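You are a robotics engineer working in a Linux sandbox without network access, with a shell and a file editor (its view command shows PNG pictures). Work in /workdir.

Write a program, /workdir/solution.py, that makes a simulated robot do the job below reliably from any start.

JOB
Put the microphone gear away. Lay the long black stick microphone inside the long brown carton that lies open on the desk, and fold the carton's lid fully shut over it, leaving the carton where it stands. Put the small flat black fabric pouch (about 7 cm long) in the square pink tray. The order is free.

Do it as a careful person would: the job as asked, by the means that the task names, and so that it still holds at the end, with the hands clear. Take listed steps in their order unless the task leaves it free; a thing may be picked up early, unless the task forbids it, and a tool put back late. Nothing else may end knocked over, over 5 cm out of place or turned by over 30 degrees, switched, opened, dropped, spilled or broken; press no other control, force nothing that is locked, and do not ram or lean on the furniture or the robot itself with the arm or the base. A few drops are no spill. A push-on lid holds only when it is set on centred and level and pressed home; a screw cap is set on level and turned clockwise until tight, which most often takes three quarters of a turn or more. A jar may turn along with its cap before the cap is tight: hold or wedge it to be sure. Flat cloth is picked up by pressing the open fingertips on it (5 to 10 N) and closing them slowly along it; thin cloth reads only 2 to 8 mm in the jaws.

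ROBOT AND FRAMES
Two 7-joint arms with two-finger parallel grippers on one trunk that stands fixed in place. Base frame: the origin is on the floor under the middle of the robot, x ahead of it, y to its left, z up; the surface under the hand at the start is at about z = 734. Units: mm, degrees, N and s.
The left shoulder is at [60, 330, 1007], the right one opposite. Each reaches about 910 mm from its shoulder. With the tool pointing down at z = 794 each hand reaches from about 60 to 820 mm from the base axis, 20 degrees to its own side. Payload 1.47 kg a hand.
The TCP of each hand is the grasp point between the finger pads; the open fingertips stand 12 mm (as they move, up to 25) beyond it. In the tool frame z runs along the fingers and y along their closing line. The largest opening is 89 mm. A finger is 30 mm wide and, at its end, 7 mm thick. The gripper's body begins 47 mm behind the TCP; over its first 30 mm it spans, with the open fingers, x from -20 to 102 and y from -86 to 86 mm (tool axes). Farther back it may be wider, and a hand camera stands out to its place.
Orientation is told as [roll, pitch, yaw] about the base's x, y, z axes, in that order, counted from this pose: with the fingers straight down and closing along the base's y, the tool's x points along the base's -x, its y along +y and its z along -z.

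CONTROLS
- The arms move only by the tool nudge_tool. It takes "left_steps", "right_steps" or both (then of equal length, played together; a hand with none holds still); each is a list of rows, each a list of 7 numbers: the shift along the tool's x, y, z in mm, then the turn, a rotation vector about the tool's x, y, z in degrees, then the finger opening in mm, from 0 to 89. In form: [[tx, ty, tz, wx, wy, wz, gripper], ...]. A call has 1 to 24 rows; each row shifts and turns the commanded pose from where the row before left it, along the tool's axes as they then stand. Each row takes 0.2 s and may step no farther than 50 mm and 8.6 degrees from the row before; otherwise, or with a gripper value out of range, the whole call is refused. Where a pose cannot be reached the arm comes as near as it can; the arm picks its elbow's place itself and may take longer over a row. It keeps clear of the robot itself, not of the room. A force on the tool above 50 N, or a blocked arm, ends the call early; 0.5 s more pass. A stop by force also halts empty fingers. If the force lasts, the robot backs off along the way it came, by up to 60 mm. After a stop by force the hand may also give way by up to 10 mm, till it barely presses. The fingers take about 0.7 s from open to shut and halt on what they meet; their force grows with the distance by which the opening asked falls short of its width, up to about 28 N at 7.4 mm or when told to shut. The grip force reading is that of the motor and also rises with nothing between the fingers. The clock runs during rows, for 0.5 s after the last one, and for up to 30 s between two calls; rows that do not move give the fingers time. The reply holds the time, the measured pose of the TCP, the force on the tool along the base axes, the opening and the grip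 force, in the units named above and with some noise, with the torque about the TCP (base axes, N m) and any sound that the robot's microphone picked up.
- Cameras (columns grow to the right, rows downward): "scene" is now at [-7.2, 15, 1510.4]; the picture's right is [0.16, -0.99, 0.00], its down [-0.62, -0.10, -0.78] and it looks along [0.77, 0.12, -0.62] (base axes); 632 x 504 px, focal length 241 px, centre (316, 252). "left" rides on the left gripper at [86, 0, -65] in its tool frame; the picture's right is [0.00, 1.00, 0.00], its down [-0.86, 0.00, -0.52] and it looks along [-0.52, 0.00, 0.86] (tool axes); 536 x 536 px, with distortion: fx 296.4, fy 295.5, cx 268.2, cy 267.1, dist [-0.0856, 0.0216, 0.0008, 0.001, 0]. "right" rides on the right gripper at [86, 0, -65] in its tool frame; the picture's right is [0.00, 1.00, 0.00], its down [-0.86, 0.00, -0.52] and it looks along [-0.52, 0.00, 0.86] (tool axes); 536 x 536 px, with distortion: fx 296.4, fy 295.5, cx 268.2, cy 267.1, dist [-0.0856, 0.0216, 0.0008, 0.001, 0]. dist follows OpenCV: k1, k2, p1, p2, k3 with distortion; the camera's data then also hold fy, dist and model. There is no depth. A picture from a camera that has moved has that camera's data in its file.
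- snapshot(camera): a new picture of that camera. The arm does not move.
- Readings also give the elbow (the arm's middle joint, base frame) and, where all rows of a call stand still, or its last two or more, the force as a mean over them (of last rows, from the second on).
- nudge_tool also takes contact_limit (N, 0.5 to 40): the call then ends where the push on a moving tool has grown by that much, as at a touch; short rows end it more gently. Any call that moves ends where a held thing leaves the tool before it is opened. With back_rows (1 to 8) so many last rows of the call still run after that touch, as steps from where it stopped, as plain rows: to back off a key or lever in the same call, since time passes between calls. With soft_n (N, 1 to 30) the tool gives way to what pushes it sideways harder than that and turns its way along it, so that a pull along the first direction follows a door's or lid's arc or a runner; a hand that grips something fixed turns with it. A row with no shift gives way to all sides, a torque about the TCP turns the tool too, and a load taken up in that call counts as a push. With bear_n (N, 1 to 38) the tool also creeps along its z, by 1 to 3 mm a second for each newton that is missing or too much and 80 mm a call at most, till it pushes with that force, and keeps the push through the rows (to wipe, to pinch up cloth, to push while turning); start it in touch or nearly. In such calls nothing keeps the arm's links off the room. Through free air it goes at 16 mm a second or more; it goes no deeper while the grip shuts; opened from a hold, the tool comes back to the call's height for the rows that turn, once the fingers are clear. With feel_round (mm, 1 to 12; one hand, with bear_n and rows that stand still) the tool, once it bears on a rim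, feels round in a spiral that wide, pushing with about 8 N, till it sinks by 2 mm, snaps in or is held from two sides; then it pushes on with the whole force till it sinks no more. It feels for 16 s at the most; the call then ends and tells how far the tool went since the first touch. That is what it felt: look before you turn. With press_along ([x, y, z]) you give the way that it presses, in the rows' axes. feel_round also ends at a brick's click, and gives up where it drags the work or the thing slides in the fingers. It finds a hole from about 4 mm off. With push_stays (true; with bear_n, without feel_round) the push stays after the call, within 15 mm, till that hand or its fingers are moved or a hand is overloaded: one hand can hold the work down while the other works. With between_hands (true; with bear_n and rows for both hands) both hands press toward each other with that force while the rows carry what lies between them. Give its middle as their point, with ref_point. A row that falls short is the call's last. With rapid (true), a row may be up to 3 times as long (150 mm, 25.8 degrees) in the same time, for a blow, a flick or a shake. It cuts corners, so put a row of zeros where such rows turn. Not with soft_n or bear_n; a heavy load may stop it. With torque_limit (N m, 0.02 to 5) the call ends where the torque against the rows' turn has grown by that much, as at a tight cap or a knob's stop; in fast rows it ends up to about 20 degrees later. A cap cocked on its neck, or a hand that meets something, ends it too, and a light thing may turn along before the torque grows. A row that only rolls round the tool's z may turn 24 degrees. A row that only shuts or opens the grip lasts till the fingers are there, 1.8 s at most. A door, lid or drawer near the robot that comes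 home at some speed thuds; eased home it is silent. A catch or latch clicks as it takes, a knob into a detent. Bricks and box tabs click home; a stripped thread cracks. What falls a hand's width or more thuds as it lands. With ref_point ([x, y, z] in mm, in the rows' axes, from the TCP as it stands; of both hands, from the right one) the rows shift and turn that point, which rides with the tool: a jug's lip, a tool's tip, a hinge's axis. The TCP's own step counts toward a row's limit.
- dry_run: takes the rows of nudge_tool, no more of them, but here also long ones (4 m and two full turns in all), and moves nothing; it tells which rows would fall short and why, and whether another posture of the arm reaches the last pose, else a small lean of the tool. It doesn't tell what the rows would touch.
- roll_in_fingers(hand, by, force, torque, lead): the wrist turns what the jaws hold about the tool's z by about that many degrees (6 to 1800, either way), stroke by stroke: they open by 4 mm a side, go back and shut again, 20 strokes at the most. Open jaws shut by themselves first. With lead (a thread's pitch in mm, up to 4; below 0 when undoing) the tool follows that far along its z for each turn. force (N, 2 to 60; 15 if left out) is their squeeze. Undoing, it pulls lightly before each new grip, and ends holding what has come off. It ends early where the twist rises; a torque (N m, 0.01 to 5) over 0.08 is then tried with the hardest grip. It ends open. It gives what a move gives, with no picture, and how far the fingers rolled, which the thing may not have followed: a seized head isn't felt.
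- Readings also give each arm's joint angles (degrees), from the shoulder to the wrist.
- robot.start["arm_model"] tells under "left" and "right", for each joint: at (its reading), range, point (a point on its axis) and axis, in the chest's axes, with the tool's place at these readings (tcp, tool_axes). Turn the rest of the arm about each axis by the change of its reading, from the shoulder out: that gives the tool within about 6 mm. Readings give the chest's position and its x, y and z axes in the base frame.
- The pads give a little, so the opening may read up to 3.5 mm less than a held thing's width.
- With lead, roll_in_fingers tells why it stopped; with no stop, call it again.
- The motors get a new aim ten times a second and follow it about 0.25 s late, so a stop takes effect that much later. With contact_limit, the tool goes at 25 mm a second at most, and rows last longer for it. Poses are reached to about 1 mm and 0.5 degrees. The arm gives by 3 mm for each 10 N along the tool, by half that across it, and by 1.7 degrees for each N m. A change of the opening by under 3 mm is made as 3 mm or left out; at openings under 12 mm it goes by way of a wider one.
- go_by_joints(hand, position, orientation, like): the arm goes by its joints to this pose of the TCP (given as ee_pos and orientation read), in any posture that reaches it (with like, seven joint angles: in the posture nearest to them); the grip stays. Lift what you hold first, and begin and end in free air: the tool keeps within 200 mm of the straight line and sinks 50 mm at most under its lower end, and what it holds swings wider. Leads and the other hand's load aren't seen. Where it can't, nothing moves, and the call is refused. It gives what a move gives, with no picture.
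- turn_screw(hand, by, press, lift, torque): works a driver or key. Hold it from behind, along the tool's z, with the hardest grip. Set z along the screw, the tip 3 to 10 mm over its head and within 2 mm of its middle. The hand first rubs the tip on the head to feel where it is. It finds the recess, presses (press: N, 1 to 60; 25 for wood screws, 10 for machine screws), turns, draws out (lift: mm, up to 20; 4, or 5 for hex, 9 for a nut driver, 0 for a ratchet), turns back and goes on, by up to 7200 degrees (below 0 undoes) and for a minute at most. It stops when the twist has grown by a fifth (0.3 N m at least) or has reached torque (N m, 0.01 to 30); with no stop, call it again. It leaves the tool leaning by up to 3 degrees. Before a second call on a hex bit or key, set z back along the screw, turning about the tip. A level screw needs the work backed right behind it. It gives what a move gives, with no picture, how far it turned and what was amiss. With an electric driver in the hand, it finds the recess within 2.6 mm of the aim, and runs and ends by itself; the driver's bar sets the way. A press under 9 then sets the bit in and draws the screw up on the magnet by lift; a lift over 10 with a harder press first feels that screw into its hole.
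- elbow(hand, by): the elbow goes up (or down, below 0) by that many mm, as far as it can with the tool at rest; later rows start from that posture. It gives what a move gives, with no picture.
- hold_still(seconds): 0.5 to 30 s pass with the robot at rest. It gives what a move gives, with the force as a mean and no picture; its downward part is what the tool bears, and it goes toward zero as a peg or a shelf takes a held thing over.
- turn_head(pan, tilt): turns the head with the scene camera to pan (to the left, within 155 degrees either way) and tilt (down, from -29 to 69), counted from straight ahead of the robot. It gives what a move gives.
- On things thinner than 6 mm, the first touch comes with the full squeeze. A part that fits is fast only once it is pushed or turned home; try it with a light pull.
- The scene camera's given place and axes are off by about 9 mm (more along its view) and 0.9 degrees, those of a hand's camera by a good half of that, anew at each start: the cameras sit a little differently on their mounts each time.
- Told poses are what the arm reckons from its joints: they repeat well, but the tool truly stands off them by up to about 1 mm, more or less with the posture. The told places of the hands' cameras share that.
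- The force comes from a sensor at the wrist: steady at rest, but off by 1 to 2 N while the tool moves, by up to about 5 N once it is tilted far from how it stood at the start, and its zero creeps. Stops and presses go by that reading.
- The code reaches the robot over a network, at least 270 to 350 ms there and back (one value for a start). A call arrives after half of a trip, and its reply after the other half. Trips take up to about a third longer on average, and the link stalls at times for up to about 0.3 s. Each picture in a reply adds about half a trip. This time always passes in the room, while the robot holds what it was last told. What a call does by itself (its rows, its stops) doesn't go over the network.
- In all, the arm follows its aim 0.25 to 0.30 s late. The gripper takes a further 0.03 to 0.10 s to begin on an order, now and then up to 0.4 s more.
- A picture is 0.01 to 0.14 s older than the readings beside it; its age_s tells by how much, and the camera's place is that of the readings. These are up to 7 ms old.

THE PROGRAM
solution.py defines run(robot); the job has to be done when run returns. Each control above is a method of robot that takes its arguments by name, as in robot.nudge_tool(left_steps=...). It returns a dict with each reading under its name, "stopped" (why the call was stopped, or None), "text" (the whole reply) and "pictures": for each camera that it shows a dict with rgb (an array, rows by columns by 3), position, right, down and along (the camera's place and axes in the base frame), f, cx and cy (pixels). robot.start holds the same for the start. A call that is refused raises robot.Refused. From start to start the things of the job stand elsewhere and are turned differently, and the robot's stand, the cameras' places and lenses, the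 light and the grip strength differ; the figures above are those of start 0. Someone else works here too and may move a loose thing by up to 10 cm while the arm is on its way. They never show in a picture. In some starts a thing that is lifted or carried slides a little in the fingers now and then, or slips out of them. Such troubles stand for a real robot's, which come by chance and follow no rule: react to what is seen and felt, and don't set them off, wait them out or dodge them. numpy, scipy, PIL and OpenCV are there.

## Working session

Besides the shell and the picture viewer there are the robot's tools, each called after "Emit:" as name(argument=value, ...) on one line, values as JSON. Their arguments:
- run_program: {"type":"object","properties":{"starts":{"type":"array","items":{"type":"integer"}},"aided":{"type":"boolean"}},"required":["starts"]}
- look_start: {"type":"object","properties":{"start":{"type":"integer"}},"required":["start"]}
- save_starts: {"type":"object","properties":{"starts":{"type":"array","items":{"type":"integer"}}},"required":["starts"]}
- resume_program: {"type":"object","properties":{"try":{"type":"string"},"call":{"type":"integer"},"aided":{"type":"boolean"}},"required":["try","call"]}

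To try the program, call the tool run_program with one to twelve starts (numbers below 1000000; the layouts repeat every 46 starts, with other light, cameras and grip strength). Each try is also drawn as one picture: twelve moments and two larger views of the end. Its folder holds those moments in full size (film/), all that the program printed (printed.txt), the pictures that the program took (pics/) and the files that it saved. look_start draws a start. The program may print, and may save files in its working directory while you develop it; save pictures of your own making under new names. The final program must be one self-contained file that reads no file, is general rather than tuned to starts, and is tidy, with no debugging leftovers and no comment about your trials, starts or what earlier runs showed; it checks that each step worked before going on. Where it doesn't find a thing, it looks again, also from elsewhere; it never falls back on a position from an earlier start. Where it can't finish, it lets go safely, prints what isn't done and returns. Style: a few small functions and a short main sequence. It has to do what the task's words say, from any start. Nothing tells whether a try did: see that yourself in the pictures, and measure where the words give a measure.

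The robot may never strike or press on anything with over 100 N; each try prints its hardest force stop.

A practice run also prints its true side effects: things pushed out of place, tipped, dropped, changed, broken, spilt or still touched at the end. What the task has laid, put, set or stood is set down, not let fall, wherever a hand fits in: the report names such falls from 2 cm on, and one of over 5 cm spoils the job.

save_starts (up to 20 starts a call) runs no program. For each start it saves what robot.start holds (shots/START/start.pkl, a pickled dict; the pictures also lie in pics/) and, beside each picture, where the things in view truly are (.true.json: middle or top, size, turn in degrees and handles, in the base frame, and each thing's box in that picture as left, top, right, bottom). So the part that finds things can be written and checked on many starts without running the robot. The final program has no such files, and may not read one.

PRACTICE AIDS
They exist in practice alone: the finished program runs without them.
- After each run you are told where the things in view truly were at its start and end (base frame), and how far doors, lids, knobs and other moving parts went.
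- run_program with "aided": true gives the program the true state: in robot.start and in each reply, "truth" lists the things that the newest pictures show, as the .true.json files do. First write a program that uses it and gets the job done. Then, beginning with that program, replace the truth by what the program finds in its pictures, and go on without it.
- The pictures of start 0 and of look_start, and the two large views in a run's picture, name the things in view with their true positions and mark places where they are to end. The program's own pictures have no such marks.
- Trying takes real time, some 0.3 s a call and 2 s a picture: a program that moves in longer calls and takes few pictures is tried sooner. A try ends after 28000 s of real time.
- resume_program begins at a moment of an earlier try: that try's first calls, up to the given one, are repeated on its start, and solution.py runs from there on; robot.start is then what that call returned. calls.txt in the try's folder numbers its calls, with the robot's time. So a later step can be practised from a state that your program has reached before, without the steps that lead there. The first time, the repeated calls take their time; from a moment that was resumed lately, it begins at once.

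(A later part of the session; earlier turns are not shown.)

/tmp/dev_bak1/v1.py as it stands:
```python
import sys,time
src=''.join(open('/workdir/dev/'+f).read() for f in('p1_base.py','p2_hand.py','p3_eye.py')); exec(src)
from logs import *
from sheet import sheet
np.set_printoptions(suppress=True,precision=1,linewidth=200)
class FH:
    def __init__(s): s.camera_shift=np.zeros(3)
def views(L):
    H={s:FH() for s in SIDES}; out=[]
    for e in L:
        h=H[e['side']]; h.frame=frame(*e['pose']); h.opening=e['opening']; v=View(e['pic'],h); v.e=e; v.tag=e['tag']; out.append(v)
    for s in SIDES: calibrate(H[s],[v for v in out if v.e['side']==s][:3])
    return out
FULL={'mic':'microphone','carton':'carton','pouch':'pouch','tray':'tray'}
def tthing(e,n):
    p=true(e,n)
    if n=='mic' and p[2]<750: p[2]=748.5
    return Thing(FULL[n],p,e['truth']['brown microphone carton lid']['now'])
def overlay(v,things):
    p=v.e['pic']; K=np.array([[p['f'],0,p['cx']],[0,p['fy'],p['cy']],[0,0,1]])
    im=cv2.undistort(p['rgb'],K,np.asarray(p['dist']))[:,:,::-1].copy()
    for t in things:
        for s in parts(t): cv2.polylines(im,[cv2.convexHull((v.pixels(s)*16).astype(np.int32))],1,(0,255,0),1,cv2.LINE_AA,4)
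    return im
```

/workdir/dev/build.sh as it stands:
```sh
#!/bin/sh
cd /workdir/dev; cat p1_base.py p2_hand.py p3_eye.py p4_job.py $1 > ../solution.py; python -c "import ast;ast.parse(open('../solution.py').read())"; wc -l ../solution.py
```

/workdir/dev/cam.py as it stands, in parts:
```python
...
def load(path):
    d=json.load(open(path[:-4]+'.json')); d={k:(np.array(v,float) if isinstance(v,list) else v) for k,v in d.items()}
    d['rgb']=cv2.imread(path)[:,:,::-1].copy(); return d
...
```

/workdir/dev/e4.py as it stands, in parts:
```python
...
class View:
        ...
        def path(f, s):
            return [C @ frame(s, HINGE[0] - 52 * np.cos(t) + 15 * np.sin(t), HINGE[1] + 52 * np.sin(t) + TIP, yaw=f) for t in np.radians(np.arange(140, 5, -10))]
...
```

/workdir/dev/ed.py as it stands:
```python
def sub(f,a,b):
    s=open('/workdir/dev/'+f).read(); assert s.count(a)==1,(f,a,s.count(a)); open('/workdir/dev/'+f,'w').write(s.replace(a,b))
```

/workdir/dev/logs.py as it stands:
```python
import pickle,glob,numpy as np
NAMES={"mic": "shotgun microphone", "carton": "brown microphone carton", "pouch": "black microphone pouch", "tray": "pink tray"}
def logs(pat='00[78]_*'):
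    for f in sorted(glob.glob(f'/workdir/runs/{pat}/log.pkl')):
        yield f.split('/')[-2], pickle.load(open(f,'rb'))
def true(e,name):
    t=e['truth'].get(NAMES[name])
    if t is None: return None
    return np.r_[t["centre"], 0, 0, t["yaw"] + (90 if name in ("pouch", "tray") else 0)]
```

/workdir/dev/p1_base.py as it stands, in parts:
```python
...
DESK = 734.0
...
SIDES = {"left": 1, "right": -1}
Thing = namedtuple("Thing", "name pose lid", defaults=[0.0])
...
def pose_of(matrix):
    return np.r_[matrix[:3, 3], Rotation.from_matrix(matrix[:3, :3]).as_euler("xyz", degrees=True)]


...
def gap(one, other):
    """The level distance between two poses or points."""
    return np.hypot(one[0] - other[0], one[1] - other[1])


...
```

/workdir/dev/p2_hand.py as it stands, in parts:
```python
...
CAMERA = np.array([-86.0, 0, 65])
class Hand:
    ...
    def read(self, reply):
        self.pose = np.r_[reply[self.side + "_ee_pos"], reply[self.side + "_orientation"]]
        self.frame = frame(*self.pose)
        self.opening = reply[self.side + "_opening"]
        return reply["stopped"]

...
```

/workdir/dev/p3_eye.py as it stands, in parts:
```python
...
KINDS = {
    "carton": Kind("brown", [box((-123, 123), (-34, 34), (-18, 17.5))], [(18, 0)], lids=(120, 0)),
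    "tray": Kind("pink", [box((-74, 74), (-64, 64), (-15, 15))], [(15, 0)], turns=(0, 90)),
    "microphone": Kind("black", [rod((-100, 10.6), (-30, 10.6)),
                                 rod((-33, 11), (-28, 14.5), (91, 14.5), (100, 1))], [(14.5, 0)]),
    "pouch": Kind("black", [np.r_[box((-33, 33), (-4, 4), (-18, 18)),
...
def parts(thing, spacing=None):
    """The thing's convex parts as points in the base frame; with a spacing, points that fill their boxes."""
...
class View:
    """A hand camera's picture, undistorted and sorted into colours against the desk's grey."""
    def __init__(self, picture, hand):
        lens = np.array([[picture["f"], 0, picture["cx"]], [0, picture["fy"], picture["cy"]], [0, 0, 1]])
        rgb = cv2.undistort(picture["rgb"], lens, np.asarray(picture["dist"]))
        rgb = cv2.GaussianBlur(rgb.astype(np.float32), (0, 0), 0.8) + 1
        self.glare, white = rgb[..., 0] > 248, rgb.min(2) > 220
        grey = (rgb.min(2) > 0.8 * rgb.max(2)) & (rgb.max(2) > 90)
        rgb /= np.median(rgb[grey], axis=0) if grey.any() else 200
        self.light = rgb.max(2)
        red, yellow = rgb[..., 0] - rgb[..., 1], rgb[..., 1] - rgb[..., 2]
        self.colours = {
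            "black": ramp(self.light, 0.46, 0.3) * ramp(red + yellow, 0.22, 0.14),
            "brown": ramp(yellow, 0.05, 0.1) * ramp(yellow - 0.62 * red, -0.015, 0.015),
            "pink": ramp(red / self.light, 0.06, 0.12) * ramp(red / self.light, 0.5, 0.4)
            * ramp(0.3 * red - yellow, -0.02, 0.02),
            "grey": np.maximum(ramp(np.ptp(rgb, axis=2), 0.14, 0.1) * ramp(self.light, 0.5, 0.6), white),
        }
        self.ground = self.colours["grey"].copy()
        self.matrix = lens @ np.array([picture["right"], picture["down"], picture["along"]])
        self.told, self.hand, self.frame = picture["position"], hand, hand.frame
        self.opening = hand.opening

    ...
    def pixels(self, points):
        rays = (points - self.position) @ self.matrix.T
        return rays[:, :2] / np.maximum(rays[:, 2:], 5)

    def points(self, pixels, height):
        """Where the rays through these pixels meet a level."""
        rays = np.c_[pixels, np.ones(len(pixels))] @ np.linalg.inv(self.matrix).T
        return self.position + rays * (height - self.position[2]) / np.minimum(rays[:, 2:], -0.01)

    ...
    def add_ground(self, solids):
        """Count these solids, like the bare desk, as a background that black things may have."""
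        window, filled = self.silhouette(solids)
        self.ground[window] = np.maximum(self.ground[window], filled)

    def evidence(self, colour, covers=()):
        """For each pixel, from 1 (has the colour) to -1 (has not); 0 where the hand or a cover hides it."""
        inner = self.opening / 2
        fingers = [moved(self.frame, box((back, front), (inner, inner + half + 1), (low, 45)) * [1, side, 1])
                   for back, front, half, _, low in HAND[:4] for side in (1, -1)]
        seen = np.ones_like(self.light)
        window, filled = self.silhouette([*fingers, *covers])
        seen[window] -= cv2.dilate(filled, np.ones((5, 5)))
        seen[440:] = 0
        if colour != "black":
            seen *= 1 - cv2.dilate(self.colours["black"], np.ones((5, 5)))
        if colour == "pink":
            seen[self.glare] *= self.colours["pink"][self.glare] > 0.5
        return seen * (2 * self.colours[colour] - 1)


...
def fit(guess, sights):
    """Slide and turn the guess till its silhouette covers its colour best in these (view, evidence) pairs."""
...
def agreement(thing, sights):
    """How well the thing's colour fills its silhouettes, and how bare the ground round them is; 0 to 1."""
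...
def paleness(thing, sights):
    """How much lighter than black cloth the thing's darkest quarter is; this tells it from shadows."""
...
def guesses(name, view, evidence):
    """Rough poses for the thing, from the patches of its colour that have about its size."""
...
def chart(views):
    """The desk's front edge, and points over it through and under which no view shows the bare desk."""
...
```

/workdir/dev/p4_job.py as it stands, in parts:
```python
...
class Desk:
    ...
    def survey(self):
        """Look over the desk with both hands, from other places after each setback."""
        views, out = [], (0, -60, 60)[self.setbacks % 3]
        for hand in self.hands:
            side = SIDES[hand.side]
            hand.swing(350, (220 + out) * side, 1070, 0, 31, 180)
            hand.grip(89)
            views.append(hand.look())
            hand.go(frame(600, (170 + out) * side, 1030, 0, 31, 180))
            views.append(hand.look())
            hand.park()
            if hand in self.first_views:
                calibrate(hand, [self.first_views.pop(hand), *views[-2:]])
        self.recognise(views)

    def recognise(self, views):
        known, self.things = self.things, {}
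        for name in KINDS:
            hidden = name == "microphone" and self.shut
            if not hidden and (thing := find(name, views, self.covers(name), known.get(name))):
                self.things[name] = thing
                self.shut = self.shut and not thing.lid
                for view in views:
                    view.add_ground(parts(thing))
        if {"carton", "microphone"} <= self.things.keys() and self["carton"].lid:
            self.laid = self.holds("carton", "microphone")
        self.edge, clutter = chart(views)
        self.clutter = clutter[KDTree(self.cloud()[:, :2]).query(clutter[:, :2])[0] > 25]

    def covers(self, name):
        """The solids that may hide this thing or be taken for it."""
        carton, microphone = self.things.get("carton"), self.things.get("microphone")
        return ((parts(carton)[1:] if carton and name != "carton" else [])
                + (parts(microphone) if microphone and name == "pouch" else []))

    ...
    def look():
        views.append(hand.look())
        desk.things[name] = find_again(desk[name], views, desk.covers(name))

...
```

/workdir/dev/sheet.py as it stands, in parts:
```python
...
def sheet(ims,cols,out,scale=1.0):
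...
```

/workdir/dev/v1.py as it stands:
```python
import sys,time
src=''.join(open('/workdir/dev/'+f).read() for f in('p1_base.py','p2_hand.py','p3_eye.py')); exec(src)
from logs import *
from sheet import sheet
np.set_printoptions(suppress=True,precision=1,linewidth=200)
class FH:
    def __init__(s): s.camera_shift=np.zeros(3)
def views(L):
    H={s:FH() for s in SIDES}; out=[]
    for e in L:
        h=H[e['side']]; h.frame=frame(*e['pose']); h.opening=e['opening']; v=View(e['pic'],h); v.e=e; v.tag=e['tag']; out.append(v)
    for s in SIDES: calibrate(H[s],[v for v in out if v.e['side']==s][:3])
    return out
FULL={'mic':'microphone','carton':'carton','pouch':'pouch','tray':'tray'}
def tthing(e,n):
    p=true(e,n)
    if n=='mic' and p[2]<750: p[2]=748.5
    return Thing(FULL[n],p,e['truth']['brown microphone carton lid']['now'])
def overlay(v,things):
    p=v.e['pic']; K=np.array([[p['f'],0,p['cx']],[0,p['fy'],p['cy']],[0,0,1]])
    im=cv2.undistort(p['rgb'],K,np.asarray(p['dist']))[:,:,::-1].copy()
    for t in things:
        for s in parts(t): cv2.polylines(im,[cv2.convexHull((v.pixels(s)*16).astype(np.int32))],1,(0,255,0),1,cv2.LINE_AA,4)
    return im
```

View /workdir/dev/a.png

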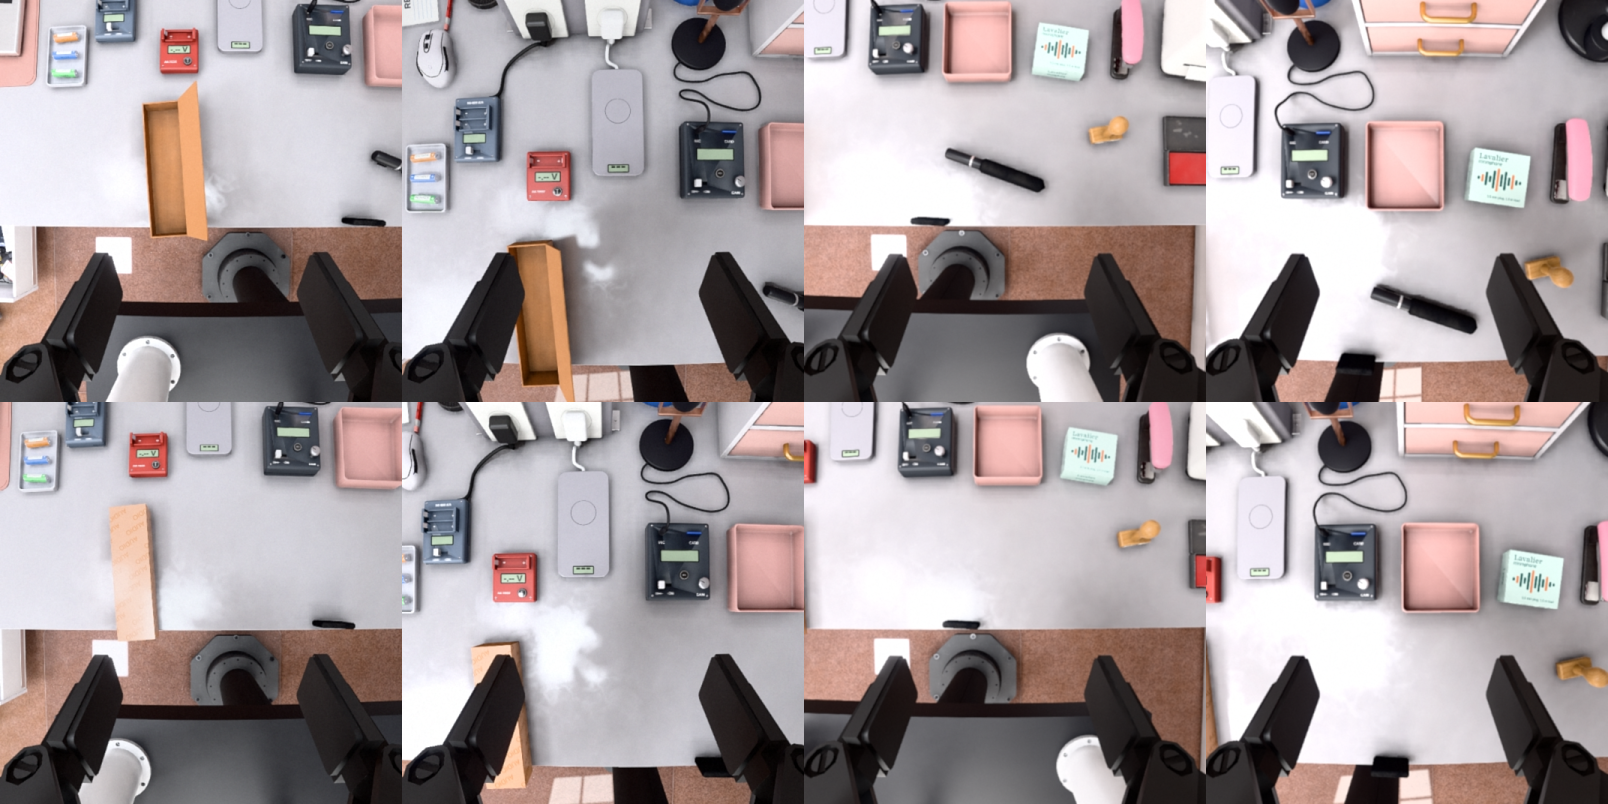

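```bash
cd /workdir/dev; cat > v2.py <<'EOF'
from v1 import *
import json,glob,os
def from_pics(run):
    L=[]
    for f in sorted(glob.glob(f'/workdir/runs/{run}/pics/*.json')):
        side=f[:-5].split('_')[-1]
        if side not in SIDES: continue
        p=json.load(open(f)); p={k:np.array(v) if isinstance(v,list) else v for k,v in p.items()}
        p['rgb']=cv2.imread(f[:-5]+'.png')[:,:,::-1].copy()
        s,c=np.sin(np.radians(31.3)),np.cos(np.radians(31.3))
        tz=c*p['along']-s*p['down']; tx=-s*p['along']-c*p['down']
        M=np.eye(4); M[:3,:3]=np.c_[-tx,p['right'],-tz]; M[:3,3]=p['position']-M[:3,:3]@CAMERA
        pose=pose_of(M); n=int(os.path.basename(f)[:3])
        L.append(dict(tag='start' if n==0 else 'survey' if pose[2]>1000 else 'near',side=side,pose=pose,opening=88.8,pic=p,truth={},n=n))
    return L
if __name__=='__main__':
    L=from_pics(sys.argv[1])
    for e in L[:16]: print(e['n'],e['side'],e['pose'])
    S=[e for e in L if e['tag']=='survey']
    t=Thing('pouch',np.array([350,-83,754,0,0,float(sys.argv[2])]))
    for k in range(0,24,4):
        W=views(L[:6]+S[k:k+4])[6:]
        sights=[(v,v.evidence('black')) for v in W]
        f=fit(t,sights); print(k,f.pose,np.array(agreement(f,sights))*100,paleness(f,sights),[tuple((np.array(agreement(f,[s]))*100).round()) for s in sights], [sum(gap(g.pose,t.pose)<40 for g in guesses('pouch',*s)) for s in sights])
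EOF
python v2.py 016_start127 85; cat t14.py t15.py t16.py
```

```text
0 left [ 454.   399.6 1024.1    0.     0.1   -0. ]
0 right [ 387.9  -51.9 1049.4    0.     0.2   -0. ]
6 left [ 350.5  219.5 1069.7   -0.    31.  -179.8]
9 left [ 601.5  168.9 1030.9   -0.2   31.1  179.7]
14 right [ 350.8 -219.8 1069.1   -0.    30.9 -179.9]
16 right [ 601.4 -170.8 1030.5   -0.2   31.2  180. ]
21 left [ 449.8 -218.4  886.8   -0.2    0.3   70. ]
23 left [ 445.5 -216.4  833.3    0.2    0.6   70.5]
32 left [ 469.7  391.7  885.     8.8   -0.  -175.9]
35 left [ 455.5  300.1  833.7    8.9   -0.  -175.8]
47 left [ 351.3  220.2 1070.    -0.3   31.1  179.8]
50 left [ 600.3  169.2 1030.5    0.2   30.9 -179.9]
55 right [ 351.  -219.7 1069.3    0.1   30.9  180. ]
57 right [ 600.9 -169.9 1030.3    0.    31.2  180. ]
62 left [521.  271.9 882.3   0.2  -0.1  94.2]
64 left [454.6 185.  850.6   0.2   0.4  94.3]
0 [351.5 -83.9 754.    0.    0.   85.2] [67.5 67.3] 0.013624905496835704 [(np.float64(83.0), np.float64(58.0)), (np.float64(0.0), np.float64(0.0)), (np.float64(52.0), np.float64(75.0)), (np.float64(0.0), np.float64(0.0))] [np.int64(2), np.int64(0), np.int64(2), np.int64(0)]
4 [351.8 -82.4 754.    0.    0.   85. ] [68.5 67.4] 0.00644618913531303 [(np.float64(83.0), np.float64(58.0)), (np.float64(0.0), np.float64(0.0)), (np.float64(53.0), np.float64(75.0)), (np.float64(0.0), np.float64(0.0))] [np.int64(2), np.int64(0), np.int64(2), np.int64(0)]
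8 [351.6 -83.6 754.    0.    0.   84.8] [68.7 67.9] 0.0017803710699081376 [(np.float64(84.0), np.float64(60.0)), (np.float64(0.0), np.float64(0.0)), (np.float64(53.0), np.float64(74.0)), (np.float64(0.0), np.float64(0.0))] [np.int64(2), np.int64(0), np.int64(2), np.int64(0)]
12 [351.5 -84.1 754.    0.    0.   85.7] [69.3 68.7] -0.004421551823616032 [(np.float64(81.0), np.float64(64.0)), (np.float64(0.0), np.float64(0.0)), (np.float64(57.0), np.float64(74.0)), (np.float64(0.0), np.float64(0.0))] [np.int64(2), np.int64(0), np.int64(2), np.int64(0)]
16 [352.9 -88.2 754.    0.    0.   88.5] [67.  66.1] 0.029505337476730342 [(np.float64(84.0), np.float64(60.0)), (np.float64(0.0), np.float64(0.0)), (np.float64(58.0), np.float64(69.0)), (np.float64(0.0), np.float64(0.0))] [np.int64(2), np.int64(0), np.int64(2), np.int64(0)]
20 [351.5 -83.4 754.    0.    0.   85.1] [68.7 68.2] 0.007128923088312145 [(np.float64(82.0), np.float64(59.0)), (np.float64(0.0), np.float64(0.0)), (np.float64(55.0), np.float64(76.0)), (np.float64(0.0), np.float64(0.0))] [np.int64(2), np.int64(0), np.int64(2), np.int64(0)]
# true / best false score for each thing in logged surveys
from v1 import *
def sc(f,S):
    a=agreement(f,S); return a[0]*a[1]**2
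R=[]
for pat in sys.argv[1].split(','):
  for n,L in logs(pat):
    V=views(L); idx=[i for i,v in enumerate(V) if v.tag=='survey']
    for k in range(0,min(len(idx),int(sys.argv[2])*4),4):
        W=[V[i] for i in idx[k:k+4]]; e=W[-1].e; cov=[]
        for name in ('carton','tray','mic','pouch'):
            t=tthing(e,name); t=t._replace(lid=t.lid if name=='carton' and t.lid>45 else 0)
            if name=='mic' and (tthing(e,'carton').lid<45 or t.pose[2]<700): continue
            if name=='pouch': t.pose[2]=754
            S=[(v,v.evidence(KINDS[t.name].colour,cov)) for v in W]
            T=fit(t,S)
            F=sorted((fit(g,[s]) for s in S for g in guesses(t.name,*s) if gap(g.pose,t.pose)>90),key=lambda f:sc(f,S))[-3:]
            F=[f for f in [fit(f,S) for f in F] if gap(f.pose,t.pose)>90]
            b=max(F,key=lambda f:sc(f,S),default=None)
            inside=name=='mic' and gap(t.pose,tthing(e,'carton').pose)<30 or name=='pouch' and gap(t.pose,tthing(e,'tray').pose)<50
            R.append((name+'*'*int(inside),n,idx[k+3]+1,sc(T,S),sc(b,S) if b else 0,b.pose[:2].round() if b else None))
            for v in W: v.add_ground(parts(T))
            if name=='carton': cov=parts(T)[1:]
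            if name=='mic': cov=cov+parts(T)
for name in sorted({r[0] for r in R}):
    Q=[r for r in R if r[0]==name]
    print(name,len(Q),'low',['%s:%d %.2f'%(r[1],r[2],r[3]) for r in sorted(Q,key=lambda r:r[3])[:3]],'false',['%s:%d %.2f %s'%(r[1],r[2],r[4],r[5]) for r in sorted(Q,key=lambda r:-r[4])[:2]])
from v1 import *
def sc(f,S):
    a=agreement(f,S); return a[0]*a[1]**2
def feat(f,S):
    l=[];w=[]
    for v,ev in S:
        win,fi=v.silhouette(parts(f)); m=(fi>0.9)&(ev[win]!=0); l.append(v.light[win][m])
    l=np.concatenate(l)
    return np.r_[agreement(f,S),np.percentile(l,[25,50]) if len(l) else [1,1]]
R=[]
for pat in sys.argv[1].split(','):
  for n,L in logs(pat):
    V=views(L); idx=[i for i,v in enumerate(V) if v.tag=='survey']
    for k in range(0,min(len(idx),4*4),4):
        W=[V[i] for i in idx[k:k+4]]; e=W[-1].e; c=tthing(e,'carton'); c=c._replace(lid=c.lid if c.lid>45 else 0)
        c=fit(c,[(v,v.evidence('brown')) for v in W]); cov=parts(c)[1:]
        for v in W: v.add_ground(parts(c)+parts(tthing(e,'tray')))
        for name in ('mic','pouch'):
            t=tthing(e,name)._replace(lid=0)
            if name=='mic' and (not c.lid or t.pose[2]<700 or n=='011_start19' and k): continue
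            if name=='pouch': t.pose[2]=754
            S=[(v,v.evidence('black',cov)) for v in W]; T=fit(t,S)
            F=sorted((fit(g,[s]) for s in S for g in guesses(t.name,*s) if gap(g.pose,t.pose)>90),key=lambda f:sc(f,S))[-4:]
            R.append((name,1,n,idx[k+3]+1,T.pose[:2],feat(T,S)))
            R+=[(name,0,n,idx[k+3]+1,f.pose[:2],feat(f,S)) for f in [fit(f,S) for f in F] if gap(f.pose,t.pose)>90]
            if name=='mic': cov=cov+parts(T)
pickle.dump(R,open(sys.argv[2],'wb'))
import pickle,numpy as np
np.set_printoptions(suppress=True,precision=2,linewidth=200)
R=pickle.load(open('/tmp/fa.pkl','rb'))+pickle.load(open('/tmp/fb.pkl','rb'))
for name in('mic','pouch'):
    T=[r for r in R if r[0]==name and r[1]]; F=[r for r in R if r[0]==name and not r[1]]
    print(name,'true pct25 light',np.percentile([r[5][2] for r in T],[0,50,90,100]),'median',np.percentile([r[5][3] for r in T],[0,50,90,100]))
    for r in sorted(T,key=lambda r:r[5][0]*r[5][1]**2)[:3]: print('  T',r[2],r[3],r[5])
    seen=set()
    for r in sorted(F,key=lambda r:-r[5][0]*r[5][1]**2):
        k=(r[2],tuple((r[4]/60).round()))
        if k in seen: continue
        seen.add(k); print('  F',r[2],r[3],r[4].round(),'%.2f'%(r[5][0]*r[5][1]**2),r[5])
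        if len(seen)>8: break
```

```bash
cd /workdir/dev; cat > t18.py <<'EOF'
from v2 import *
for run in sorted(glob.glob('/workdir/runs/016_*'))+sorted(glob.glob('/workdir/runs/013_*')):
    run=run.split('/')[-1]; L=from_pics(run); W=views(L[:6])[2:]
    grid=np.moveaxis(np.mgrid[250:450:2,-500:500:10,DESK:DESK+1:10],0,-1); bare=np.zeros(grid.shape[:3],bool)
    for view in W:
        c,r=view.pixels(grid.reshape(-1,3)).T
        bare|=map_coordinates(view.evidence('grey'),[r,c],order=0).reshape(bare.shape)>0
    b=bare[:,:,0]; c=np.cumsum(np.where(b,-1,1),0); e=250+2*(c.argmax(0)+1)
    print(run,chart(W)[0],[int(np.median(e[k:k+20])) for k in range(0,100,20)])
EOF
python t18.py; cat ../runs/016_start133/printed.txt; ls ../runs/016_start133/pics | grep png | tr '\n' ' '
```

```text
016_start123 440.0 [417, 426, 418, 438, 438]
016_start124 390.0 [392, 390, 390, 392, 390]
016_start126 390.0 [390, 388, 386, 388, 388]
016_start127 340.0 [344, 342, 338, 339, 340]
016_start129 430.0 [420, 420, 418, 442, 444]
016_start130 400.0 [392, 392, 426, 390, 392]
016_start131 340.0 [342, 341, 338, 340, 342]
016_start132 390.0 [396, 396, 390, 450, 388]
016_start133 440.0 [423, 423, 430, 440, 438]
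016_start134 390.0 [390, 388, 388, 390, 388]
016_start135 350.0 [342, 341, 344, 344, 344]
016_start136 390.0 [388, 388, 390, 390, 388]
013_start0 430.0 [419, 418, 418, 442, 444]
013_start10 390.0 [390, 392, 390, 390, 450]
013_start12 350.0 [344, 342, 341, 342, 340]
013_start2 390.0 [388, 390, 450, 388, 388]
013_start25 390.0 [390, 388, 388, 390, 394]
013_start30 340.0 [340, 340, 420, 341, 340]
013_start4 390.0 [389, 390, 388, 392, 394]
Setback: the microphone is not where it was
Done.
000_left.png 000_right.png 000_scene.png 006_left.png 009_left.png 014_right.png 016_right.png 021_left.png 027_left.png 030_left.png 035_right.png 037_right.png 042_right.png 044_right.png 053_right.png 055_right.png 066_left.png 069_left.png 074_right.png 076_right.png 081_left.png 083_left.png 091_left.png 093_left.png 104_left.png 106_left.png 111_right.png 113_right.png 117_left.png 119_left.png 132_left.png 134_left.png 139_right.png 141_right.png 
```

View /workdir/runs/016_start133/film.png

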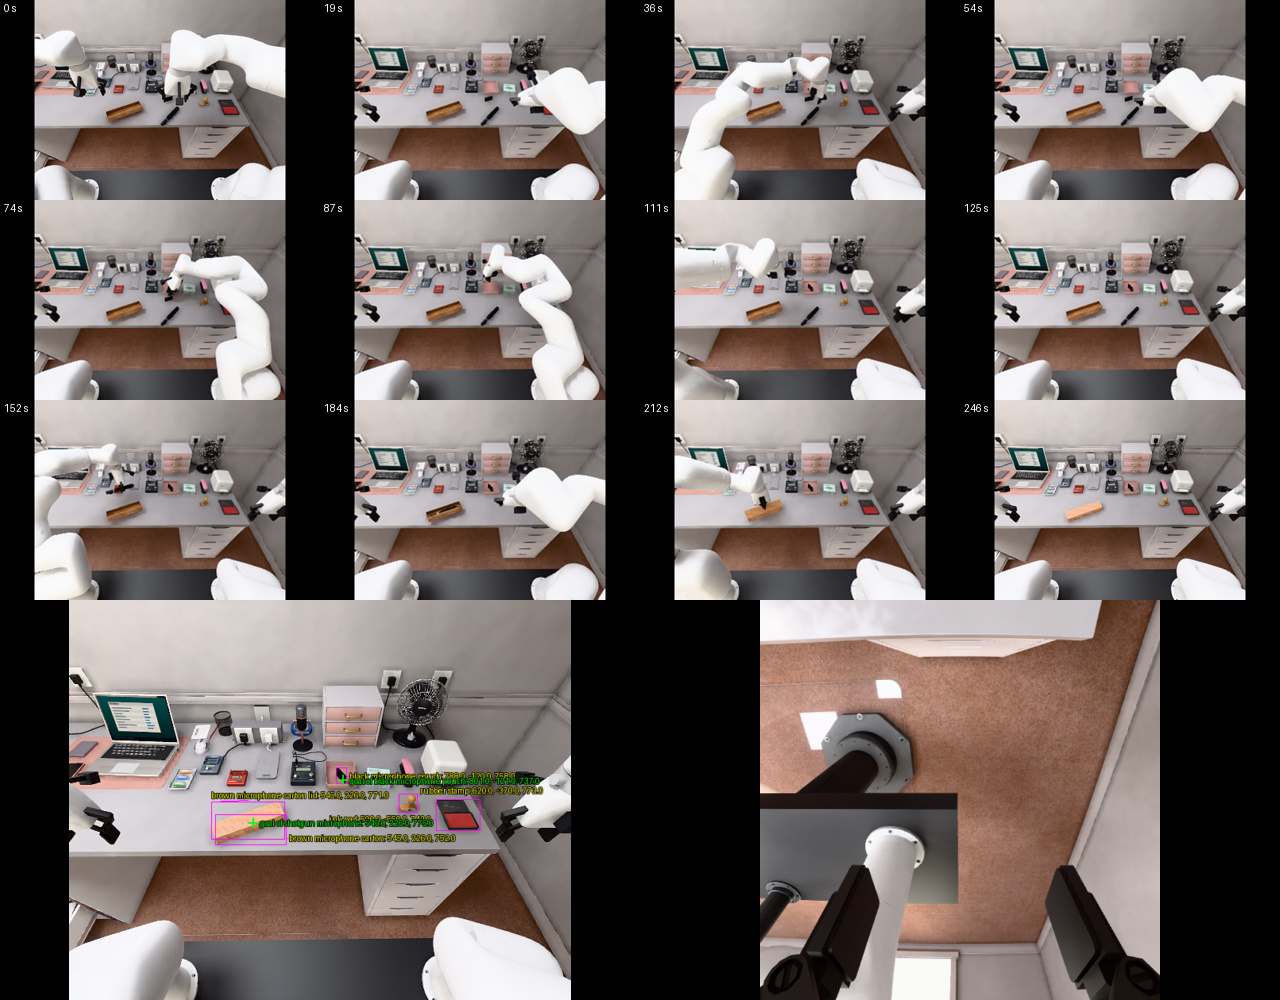

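```bash
cd /workdir/dev; cat > t19.py <<'EOF'
from v2 import *
exec(open('p4_job.py').read())
L=from_pics('016_start133'); V=views(L); N={v.e['n']:v for v in V if v.e['n']}
d=Desk.__new__(Desk); d.things={}; d.laid=d.shut=False
d.recognise([N[k] for k in (6,9,14,16)])
for t in d.things.values(): print(t)
ims=[]
m=d['microphone']
for k in (14,16): ims.append(overlay(N[k],[m]))
for k in (21,81):
    v=N[k]; S=[(v,v.evidence('black',d.covers('microphone')))]; f=fit(m,S); print(v.e['pose'],f.pose,np.array(agreement(f,S))*100)
    ims+=[overlay(v,[m,f]),np.dstack([(S[0][1]*127+128).astype(np.uint8)]*3)]
sheet(ims,3,'a.png',0.9)
EOF
python t19.py
```

```text
Thing(name='carton', pose=array([547.8, 226.4, 752. ,   0. ,   0. , 114.9]), lid=np.float64(119.64968978599308))
Thing(name='tray', pose=array([ 803. , -122.9,  749. ,    0. ,    0. ,  179.5]), lid=0)
Thing(name='microphone', pose=array([ 546.3, -136. ,  748.5,    0. ,    0. ,  138.5]), lid=0)
Thing(name='pouch', pose=array([662.9, -97.9, 754. ,   0. ,   0. , 108.7]), lid=0)
[ 541.1 -129.8  882.9    0.1   -0.1  138.8] [ 504.6 -101.2  748.5    0.     0.   138. ] [70.9 75.4]
[551.6 -85.3 881.8  -0.1   0.2 139. ] [ 503.8 -101.6  748.5    0.     0.   142.5] [74.1 71.5]
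```

View /workdir/dev/a.png

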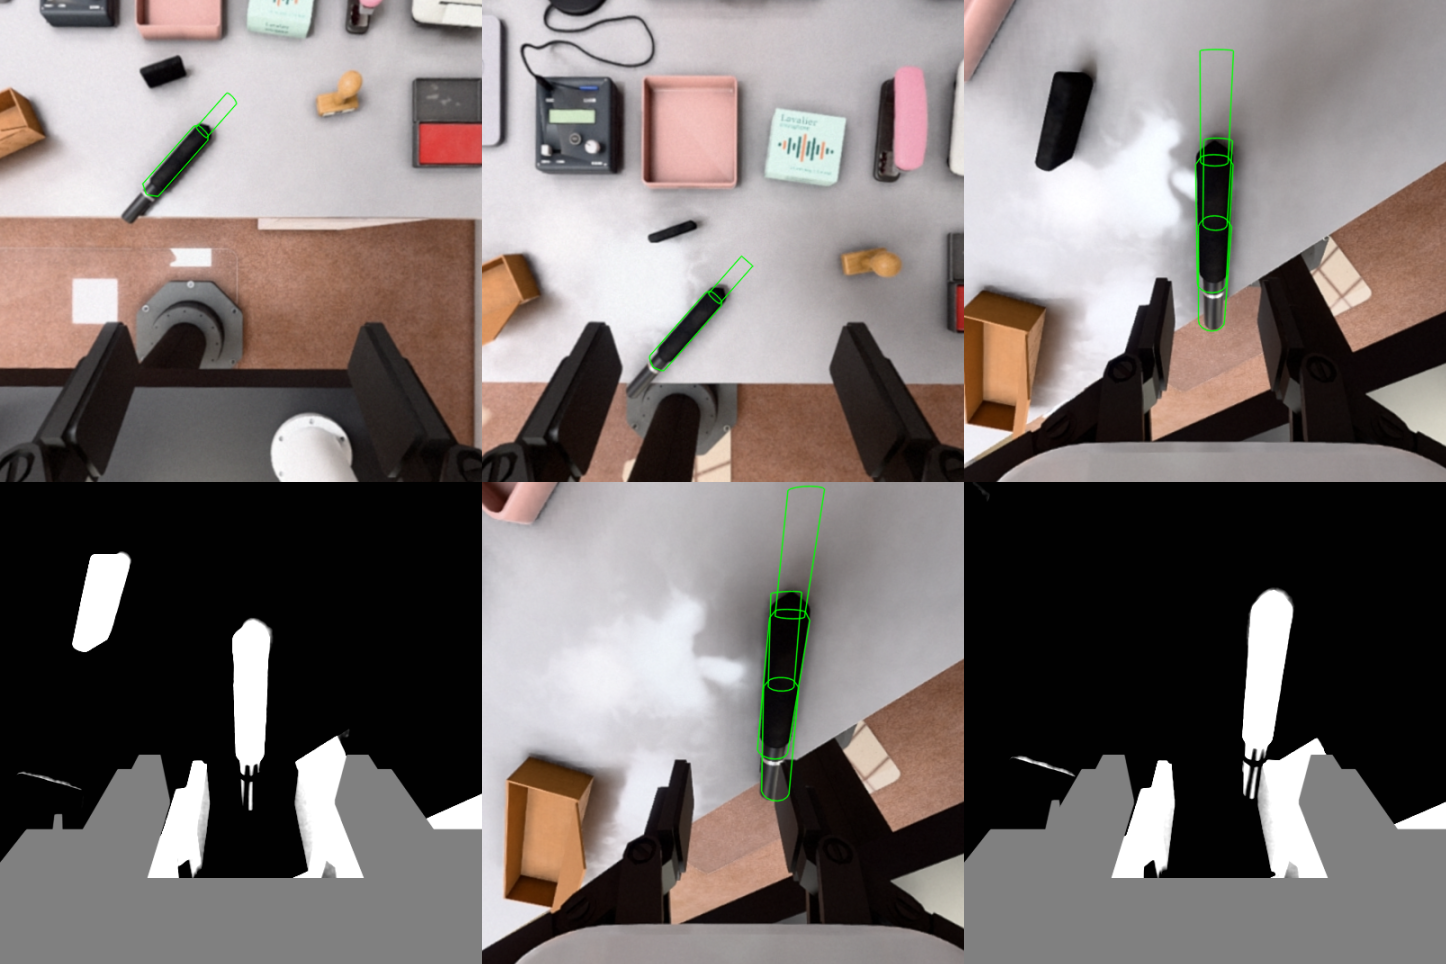

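```bash
cd /workdir/dev; cat ed.py; python - <<'EOF'
from ed import sub
sub('p3_eye.py','''        self.ground = self.colours["grey"].copy()
''','''        self.ground, self.floor = self.colours["grey"].copy(), np.zeros(self.light.shape, bool)
''')
sub('p3_eye.py','''    def evidence(self, colour, covers=()):''','''    def add_floor(self, edge):
        """Mark what shows beyond the desk's front edge: it is background, and much of it is dark."""
        pixels = np.indices(self.light.shape)[::-1].reshape(2, -1).T
        self.floor = self.points(pixels, DESK)[:, 0].reshape(self.light.shape) < edge
        self.ground[self.floor] = 1

    def evidence(self, colour, covers=()):''')
sub('p3_eye.py','''        if colour != "black":
            seen *= 1 - cv2.dilate(self.colours["black"], np.ones((5, 5)))
''','''        if colour == "black":
            seen *= 1 - 0.85 * self.floor * self.colours["black"]
        else:
            seen *= 1 - cv2.dilate(self.colours["black"], np.ones((5, 5)))
''')
sub('p4_job.py','''        known, self.things = self.things, {}
''','''        known, self.things = self.things, {}
        self.edge, clutter = chart(views)
        for view in views:
            view.add_floor(self.edge)
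''')
sub('p4_job.py','''        self.edge, clutter = chart(views)
        self.clutter''','''        self.clutter''')
sub('p4_job.py','''        views.append(hand.look())
        desk.things[name] = find_again''','''        views.append(hand.look())
        views[-1].add_floor(desk.edge)
        desk.things[name] = find_again''')
EOF
cat > t20.py <<'EOF'
# true / false scores of the black things with the floor rule, from logs (with truth)
from v2 import *
def sc(f,S):
    a=agreement(f,S); return a[0]*a[1]**2-1.5*paleness(f,S)
R=[]
for pat in sys.argv[1].split(','):
  for n,L in logs(pat):
    V=views(L); idx=[i for i,v in enumerate(V) if v.tag=='survey']
    for k in range(0,min(len(idx),3*4),4):
        W=[V[i] for i in idx[k:k+4]]; e=W[-1].e; c=tthing(e,'carton'); c=c._replace(lid=c.lid if c.lid>45 else 0)
        edge=chart(W)[0]
        c=fit(c,[(v,v.evidence('brown')) for v in W]); cov=parts(c)[1:]
        for v in W: v.add_ground(parts(c)+parts(tthing(e,'tray'))); v.add_floor(edge)
        for name in ('mic','pouch'):
            t=tthing(e,name)._replace(lid=0)
            if name=='mic' and (not c.lid or t.pose[2]<700 or n=='011_start19' and k): continue
            if name=='pouch': 
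                if t.pose[2]<745: t.pose[3]=90; t.pose[2]=740
                else: t.pose[2]=754
            S=[(v,v.evidence('black',cov)) for v in W]; T=fit(t,S)
            F=sorted((fit(g,[s]) for s in S for g in guesses(t.name,*s) if gap(g.pose,t.pose)>90),key=lambda f:sc(f,S))[-4:]
            R.append((name,1,n,idx[k+3]+1,T.pose[:2],sc(T,S),gap(T.pose,t.pose),t.pose[0]-edge))
            R+=[(name,0,n,idx[k+3]+1,f.pose[:2],sc(f,S),0,f.pose[0]-edge) for f in [fit(f,S) for f in F] if gap(f.pose,t.pose)>90]
            if name=='mic': cov=cov+parts(T)
pickle.dump(R,open(sys.argv[2],'wb'))
EOF
nproc; ls ../runs/*/log.pkl | cut -d/ -f3 | tr '\n' ' '
(python t20.py '009_*' /tmp/g1.pkl & python t20.py '010_*' /tmp/g2.pkl & python t20.py '011_*' /tmp/g3.pkl & python t20.py '012_*,013_*' /tmp/g4.pkl & wait)
python - <<'EOF'
import pickle,numpy as np
R=sum((pickle.load(open(f'/tmp/g{k}.pkl','rb')) for k in (1,2,3,4)),[])
for name in('mic','pouch'):
    T=[r for r in R if r[0]==name and r[1]]; F=[r for r in R if r[0]==name and not r[1]]
    print(name,len(T))
    for r in sorted(T,key=lambda r:r[5])[:5]: print('  T',r[2],r[3],r[4].round(),'%.2f err %.1f inland %.0f'%r[5:])
    for r in sorted(T,key=lambda r:-r[6])[:3]: print('  E',r[2],r[3],r[4].round(),'%.2f err %.1f inland %.0f'%r[5:])
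    for r in sorted(F,key=lambda r:-r[5])[:6]: print('  F',r[2],r[3],r[4].round(),'%.2f err %.1f inland %.0f'%r[5:])
EOF
```

```text
def sub(f,a,b):
    s=open('/workdir/dev/'+f).read(); assert s.count(a)==1,(f,a,s.count(a)); open('/workdir/dev/'+f,'w').write(s.replace(a,b))
2
007_start0 007_start2 007_start4 008_start14 008_start15 008_start16 008_start22 008_start23 008_start3 008_start36 008_start7 008_start8 008_start9 009_start26 009_start3 009_start6 009_start7 010_start1 010_start10 010_start11 010_start13 010_start17 010_start20 010_start21 010_start27 010_start29 010_start33 010_start45 010_start5 011_start1 011_start10 011_start12 011_start18 011_start19 011_start24 011_start25 011_start28 011_start30 011_start33 011_start5 011_start9 012_start19 012_start24 012_start28 012_start5 012_start9 013_start10 013_start12 013_start2 013_start25 013_start30 013_start4 015_start12 015_start2 Traceback (most recent call last):
  File "<stdin>", line 2, in <module>
  File "<stdin>", line 2, in <genexpr>
FileNotFoundError: [Errno 2] No such file or directory: '/tmp/g2.pkl'
```

```bash
cd /workdir/dev; ls -la /tmp/g?.pkl; free -m; pgrep -af t20; grep -n "floor" p3_eye.py p4_job.py; cmp ../solution.py sol_v1.py && echo "solution.py is still v1"
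```

```text
-rw-r--r-- 1 agent agent 11463 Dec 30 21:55 /tmp/g1.pkl
-rw-r--r-- 1 agent agent 32747 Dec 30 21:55 /tmp/g3.pkl
-rw-r--r-- 1 agent agent 31303 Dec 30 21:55 /tmp/g4.pkl
               total        used        free      shared  buff/cache   available
Mem:            3984         261        3809          13          76        3723
Swap:              0           0           0
p3_eye.py:68:        self.ground, self.floor = self.colours["grey"].copy(), np.zeros(self.light.shape, bool)
p3_eye.py:103:    def add_floor(self, edge):
p3_eye.py:106:        self.floor = self.points(pixels, DESK)[:, 0].reshape(self.light.shape) < edge
p3_eye.py:107:        self.ground[self.floor] = 1
p3_eye.py:119:            seen *= 1 - 0.85 * self.floor * self.colours["black"]
p4_job.py:40:            view.add_floor(self.edge)
p4_job.py:179:        views[-1].add_floor(desk.edge)
solution.py is still v1
```

```bash
cd /workdir/dev; time python t20.py '010_*' /tmp/g2.pkl; echo rc $?; ls -la /tmp/g?.pkl
```

```text
rc 0
-rw-r--r-- 1 agent agent 11463 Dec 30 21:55 /tmp/g1.pkl
-rw-r--r-- 1 agent agent 32633 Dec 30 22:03 /tmp/g2.pkl
-rw-r--r-- 1 agent agent 32747 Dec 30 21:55 /tmp/g3.pkl
-rw-r--r-- 1 agent agent 31303 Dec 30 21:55 /tmp/g4.pkl
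real	1m27.258s
user	1m30.340s
sys	0m2.694s
```

```bash
cd /workdir/dev; cat > t21.py <<'EOF'
import pickle,numpy as np
R=sum((pickle.load(open(f'/tmp/g{k}.pkl','rb')) for k in (1,2,3,4)),[])
for name in('mic','pouch'):
    T=[r for r in R if r[0]==name and r[1]]; F=[r for r in R if r[0]==name and not r[1]]
    print(name,len(T))
    for r in sorted(T,key=lambda r:r[5])[:5]: print('  T',r[2],r[3],r[4].round(),'%.2f err %.1f inland %.0f'%r[5:])
    for r in sorted(T,key=lambda r:-r[6])[:3]: print('  E',r[2],r[3],r[4].round(),'%.2f err %.1f inland %.0f'%r[5:])
    for r in sorted(F,key=lambda r:-r[5])[:6]: print('  F',r[2],r[3],r[4].round(),'%.2f err %.1f inland %.0f'%r[5:])
EOF
python t21.py
cat > t22.py <<'EOF'
from v2 import *
exec(open('p4_job.py').read())
def sc(f,S):
    a=agreement(f,S); return a[0]*a[1]**2-1.5*paleness(f,S)
for run in sys.argv[1:]:
    L=from_pics(run); S=[e for e in L if e['tag']=='survey']
    W=views(L[:6])[2:]
    d=Desk.__new__(Desk); d.things={}; d.laid=d.shut=False; d.recognise(W)
    print(run,d.edge,['%s %s %.2f'%(n[:3],t.pose[[0,1,3,5]].round(),sc(t,[(v,v.evidence('black',d.covers(n))) for v in W])) for n,t in d.things.items() if KINDS[n].colour=='black'])
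EOF
python t22.py $(ls ../runs | grep 016_)
```

```text
mic 92
  T 013_start30 16 [137. 363.] -1.30 err 366.7 inland 69
  T 013_start4 12 [632. 224.] -0.14 err 46.1 inland 204
  T 013_start30 12 [100. 156.] -0.04 err 311.5 inland 69
  T 013_start2 4 [ 229. -186.] 0.08 err 233.5 inland 68
  T 013_start4 16 [587. 206.] 0.19 err 9.6 inland 204
  E 013_start30 16 [137. 363.] -1.30 err 366.7 inland 69
  E 013_start30 12 [100. 156.] -0.04 err 311.5 inland 69
  E 013_start2 4 [ 229. -186.] 0.08 err 233.5 inland 68
  F 011_start18 6 [485. 137.] 0.45 err 0.0 inland 95
  F 011_start18 6 [485. 128.] 0.41 err 0.0 inland 95
  F 011_start9 20 [946. 583.] 0.34 err 0.0 inland 556
  F 011_start9 12 [946. 582.] 0.31 err 0.0 inland 556
  F 013_start4 4 [ 583. -147.] 0.31 err 0.0 inland 193
  F 013_start30 16 [ 756. -455.] 0.30 err 0.0 inland 416
pouch 117
  T 013_start2 16 [614. 100.] 0.33 err 3.4 inland 222
  T 013_start2 12 [615. 102.] 0.35 err 5.8 inland 222
  T 013_start2 4 [608.  98.] 0.36 err 3.8 inland 219
  T 013_start10 4 [431.  43.] 0.46 err 2.9 inland 42
  T 013_start10 18 [431.  43.] 0.47 err 3.1 inland 42
  E 013_start4 4 [639.   8.] 0.65 err 7.6 inland 251
  E 013_start4 12 [640.   8.] 0.65 err 7.2 inland 251
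  E 011_start5 20 [ 738. -228.] 0.90 err 6.7 inland 335
  F 013_start2 4 [ 538. -231.] 0.55 err 0.0 inland 148
  F 013_start4 12 [661. 167.] 0.47 err 0.0 inland 271
  F 013_start4 12 [734. -68.] 0.44 err 0.0 inland 344
  F 013_start4 4 [734. -68.] 0.43 err 0.0 inland 344
  F 013_start4 4 [ 626. -144.] 0.43 err 0.0 inland 236
  F 013_start4 4 [ 624. -144.] 0.43 err 0.0 inland 234
016_start123 440.0 ['mic [ 492. -177.    0.  276.] 0.72', 'pou [477.  70.   0. 100.] 0.81']
016_start124 390.0 ['mic [ 477. -235.    0.   90.] 0.85', 'pou [ 571. -151.    0.   97.] 0.86']
016_start126 390.0 ['mic [482. -63.   0. 353.] 0.81', 'pou [479.  16.   0.  44.] 0.84']
016_start127 340.0 ['mic [ 452. -210.    0.  250.] 0.73', 'pou [352. -84.   0.  85.] 0.65']
016_start129 430.0 ['mic [ 596. -131.    0.  250.] 0.75', 'pou [490.  40.   0.  34.] 0.85']
016_start130 400.0 ['mic [417.  36.   0. 264.] 0.72', 'pou [529.  54.   0. 100.] 0.82']
016_start131 340.0 ['mic [ 497. -117.    0.  331.] 0.78', 'pou [ 545. -284.    0.   90.] 0.85']
016_start132 390.0 ['mic [ 490. -105.    0.  271.] 0.74', 'pou [506.  63.   0. 137.] 0.91']
016_start133 440.0 ['mic [ 508. -103.    0.  319.] 0.83', 'pou [663. -98.   0. 109.] 0.88']
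016_start134 390.0 ['mic [ 472. -100.    0.  273.] 0.79', 'pou [ 444. -262.    0.   68.] 0.97']
016_start135 350.0 ['mic [ 494. -198.    0.  332.] 0.71', 'pou [572.  84.   0.  89.] 0.73']
016_start136 390.0 ['mic [ 598. -155.    0.   98.] 0.77', 'pou [595.  19.   0.  62.] 0.82']
```

```bash
cd /workdir/dev; sed -i 's/^for name in(/R=[r for r in R if not r[2].startswith("013")]\nfor name in(/' t21.py; python t21.py
cat > t23.py <<'EOF'
# replay the recogniser over logged surveys, with and without the floor rule
from v2 import *
exec(open('p4_job.py').read())
real=View.add_floor
for n,L in logs(sys.argv[1]):
    for mode in (0,1):
        View.add_floor=real if mode else lambda s,e:None
        V=views(L); idx=[i for i,v in enumerate(V) if v.tag=='survey']
        d=Desk.__new__(Desk); d.things={}; d.laid=d.shut=False; out=[]
        for k in range(0,min(len(idx),12),4):
            W=[V[i] for i in idx[k:k+4]]; d.recognise(W); e=W[-1].e
            out.append(' '.join('%s %s'%(s[0],'%.0f'%gap(d.things[FULL[s]].pose,true(e,s)) if FULL[s] in d.things else '--') for s in ('mic','pouch')))
        print(n,'floor' if mode else 'old  ',' | '.join(out),flush=True)
EOF
timeout 550 python t23.py '013_*'
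```

```text
mic 75
  T 009_start6 18 [432. -11.] 0.54 err 3.1 inland 45
  T 009_start6 14 [433. -12.] 0.59 err 2.0 inland 45
  T 009_start7 6 [500.   1.] 0.62 err 6.7 inland 153
  T 010_start10 6 [587.   0.] 0.63 err 1.5 inland 196
  T 011_start10 6 [588.   1.] 0.64 err 2.2 inland 196
  E 011_start33 6 [ 475. -335.] 0.81 err 7.3 inland 80
  E 009_start7 6 [500.   1.] 0.62 err 6.7 inland 153
  E 010_start33 6 [ 474. -335.] 0.80 err 6.7 inland 80
  F 011_start18 6 [485. 137.] 0.45 err 0.0 inland 95
  F 011_start18 6 [485. 128.] 0.41 err 0.0 inland 95
  F 011_start9 20 [946. 583.] 0.34 err 0.0 inland 556
  F 011_start9 12 [946. 582.] 0.31 err 0.0 inland 556
  F 012_start9 6 [ 780. -492.] 0.27 err 0.0 inland 390
  F 010_start27 6 [ 816. -518.] 0.25 err 0.0 inland 426
pouch 99
  T 009_start26 12 [620. 102.] 0.60 err 5.4 inland 233
  T 009_start26 20 [620. 102.] 0.60 err 5.0 inland 233
  T 009_start26 6 [620. 102.] 0.61 err 4.9 inland 233
  T 009_start6 6 [573. 253.] 0.72 err 5.5 inland 183
  T 009_start6 14 [573. 252.] 0.73 err 5.9 inland 183
  E 011_start5 20 [ 738. -228.] 0.90 err 6.7 inland 335
  E 010_start29 20 [615. 149.] 0.89 err 6.0 inland 229
  E 009_start6 14 [573. 252.] 0.73 err 5.9 inland 183
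  F 010_start10 20 [ 738. -242.] 0.40 err 0.0 inland 348
  F 011_start5 12 [928. 599.] 0.29 err 0.0 inland 528
  F 011_start5 20 [927. 599.] 0.28 err 0.0 inland 527
  F 009_start3 6 [ 815. -508.] 0.26 err 0.0 inland 385
  F 009_start3 20 [ 814. -511.] 0.25 err 0.0 inland 384
  F 011_start9 20 [889. 598.] 0.24 err 0.0 inland 499
013_start10 old   m -- p 203 | m -- p -- | m -- p --
013_start10 floor m -- p 203 | m -- p 3 | m -- p 3
013_start12 old   m 4 p 3 | m 5 p 3 | m 4 p 3
013_start12 floor m 4 p 3 | m 5 p 3 | m 4 p 3
013_start2 old   m 53 p 65 | m -- p -- | m -- p --
013_start2 floor m 53 p 65 | m -- p -- | m -- p --
013_start25 old   m -- p 6 | m 25 p 6 | m 25 p 2
013_start25 floor m -- p 6 | m 25 p 6 | m 25 p 2
013_start30 old   m 1 p 4 | m -- p 7 | m -- p 7
013_start30 floor m 1 p 4 | m -- p 7 | m -- p 7
013_start4 old   m -- p 8 | m -- p 7 | m -- p 6
013_start4 floor m -- p 8 | m -- p 7 | m -- p 6
```

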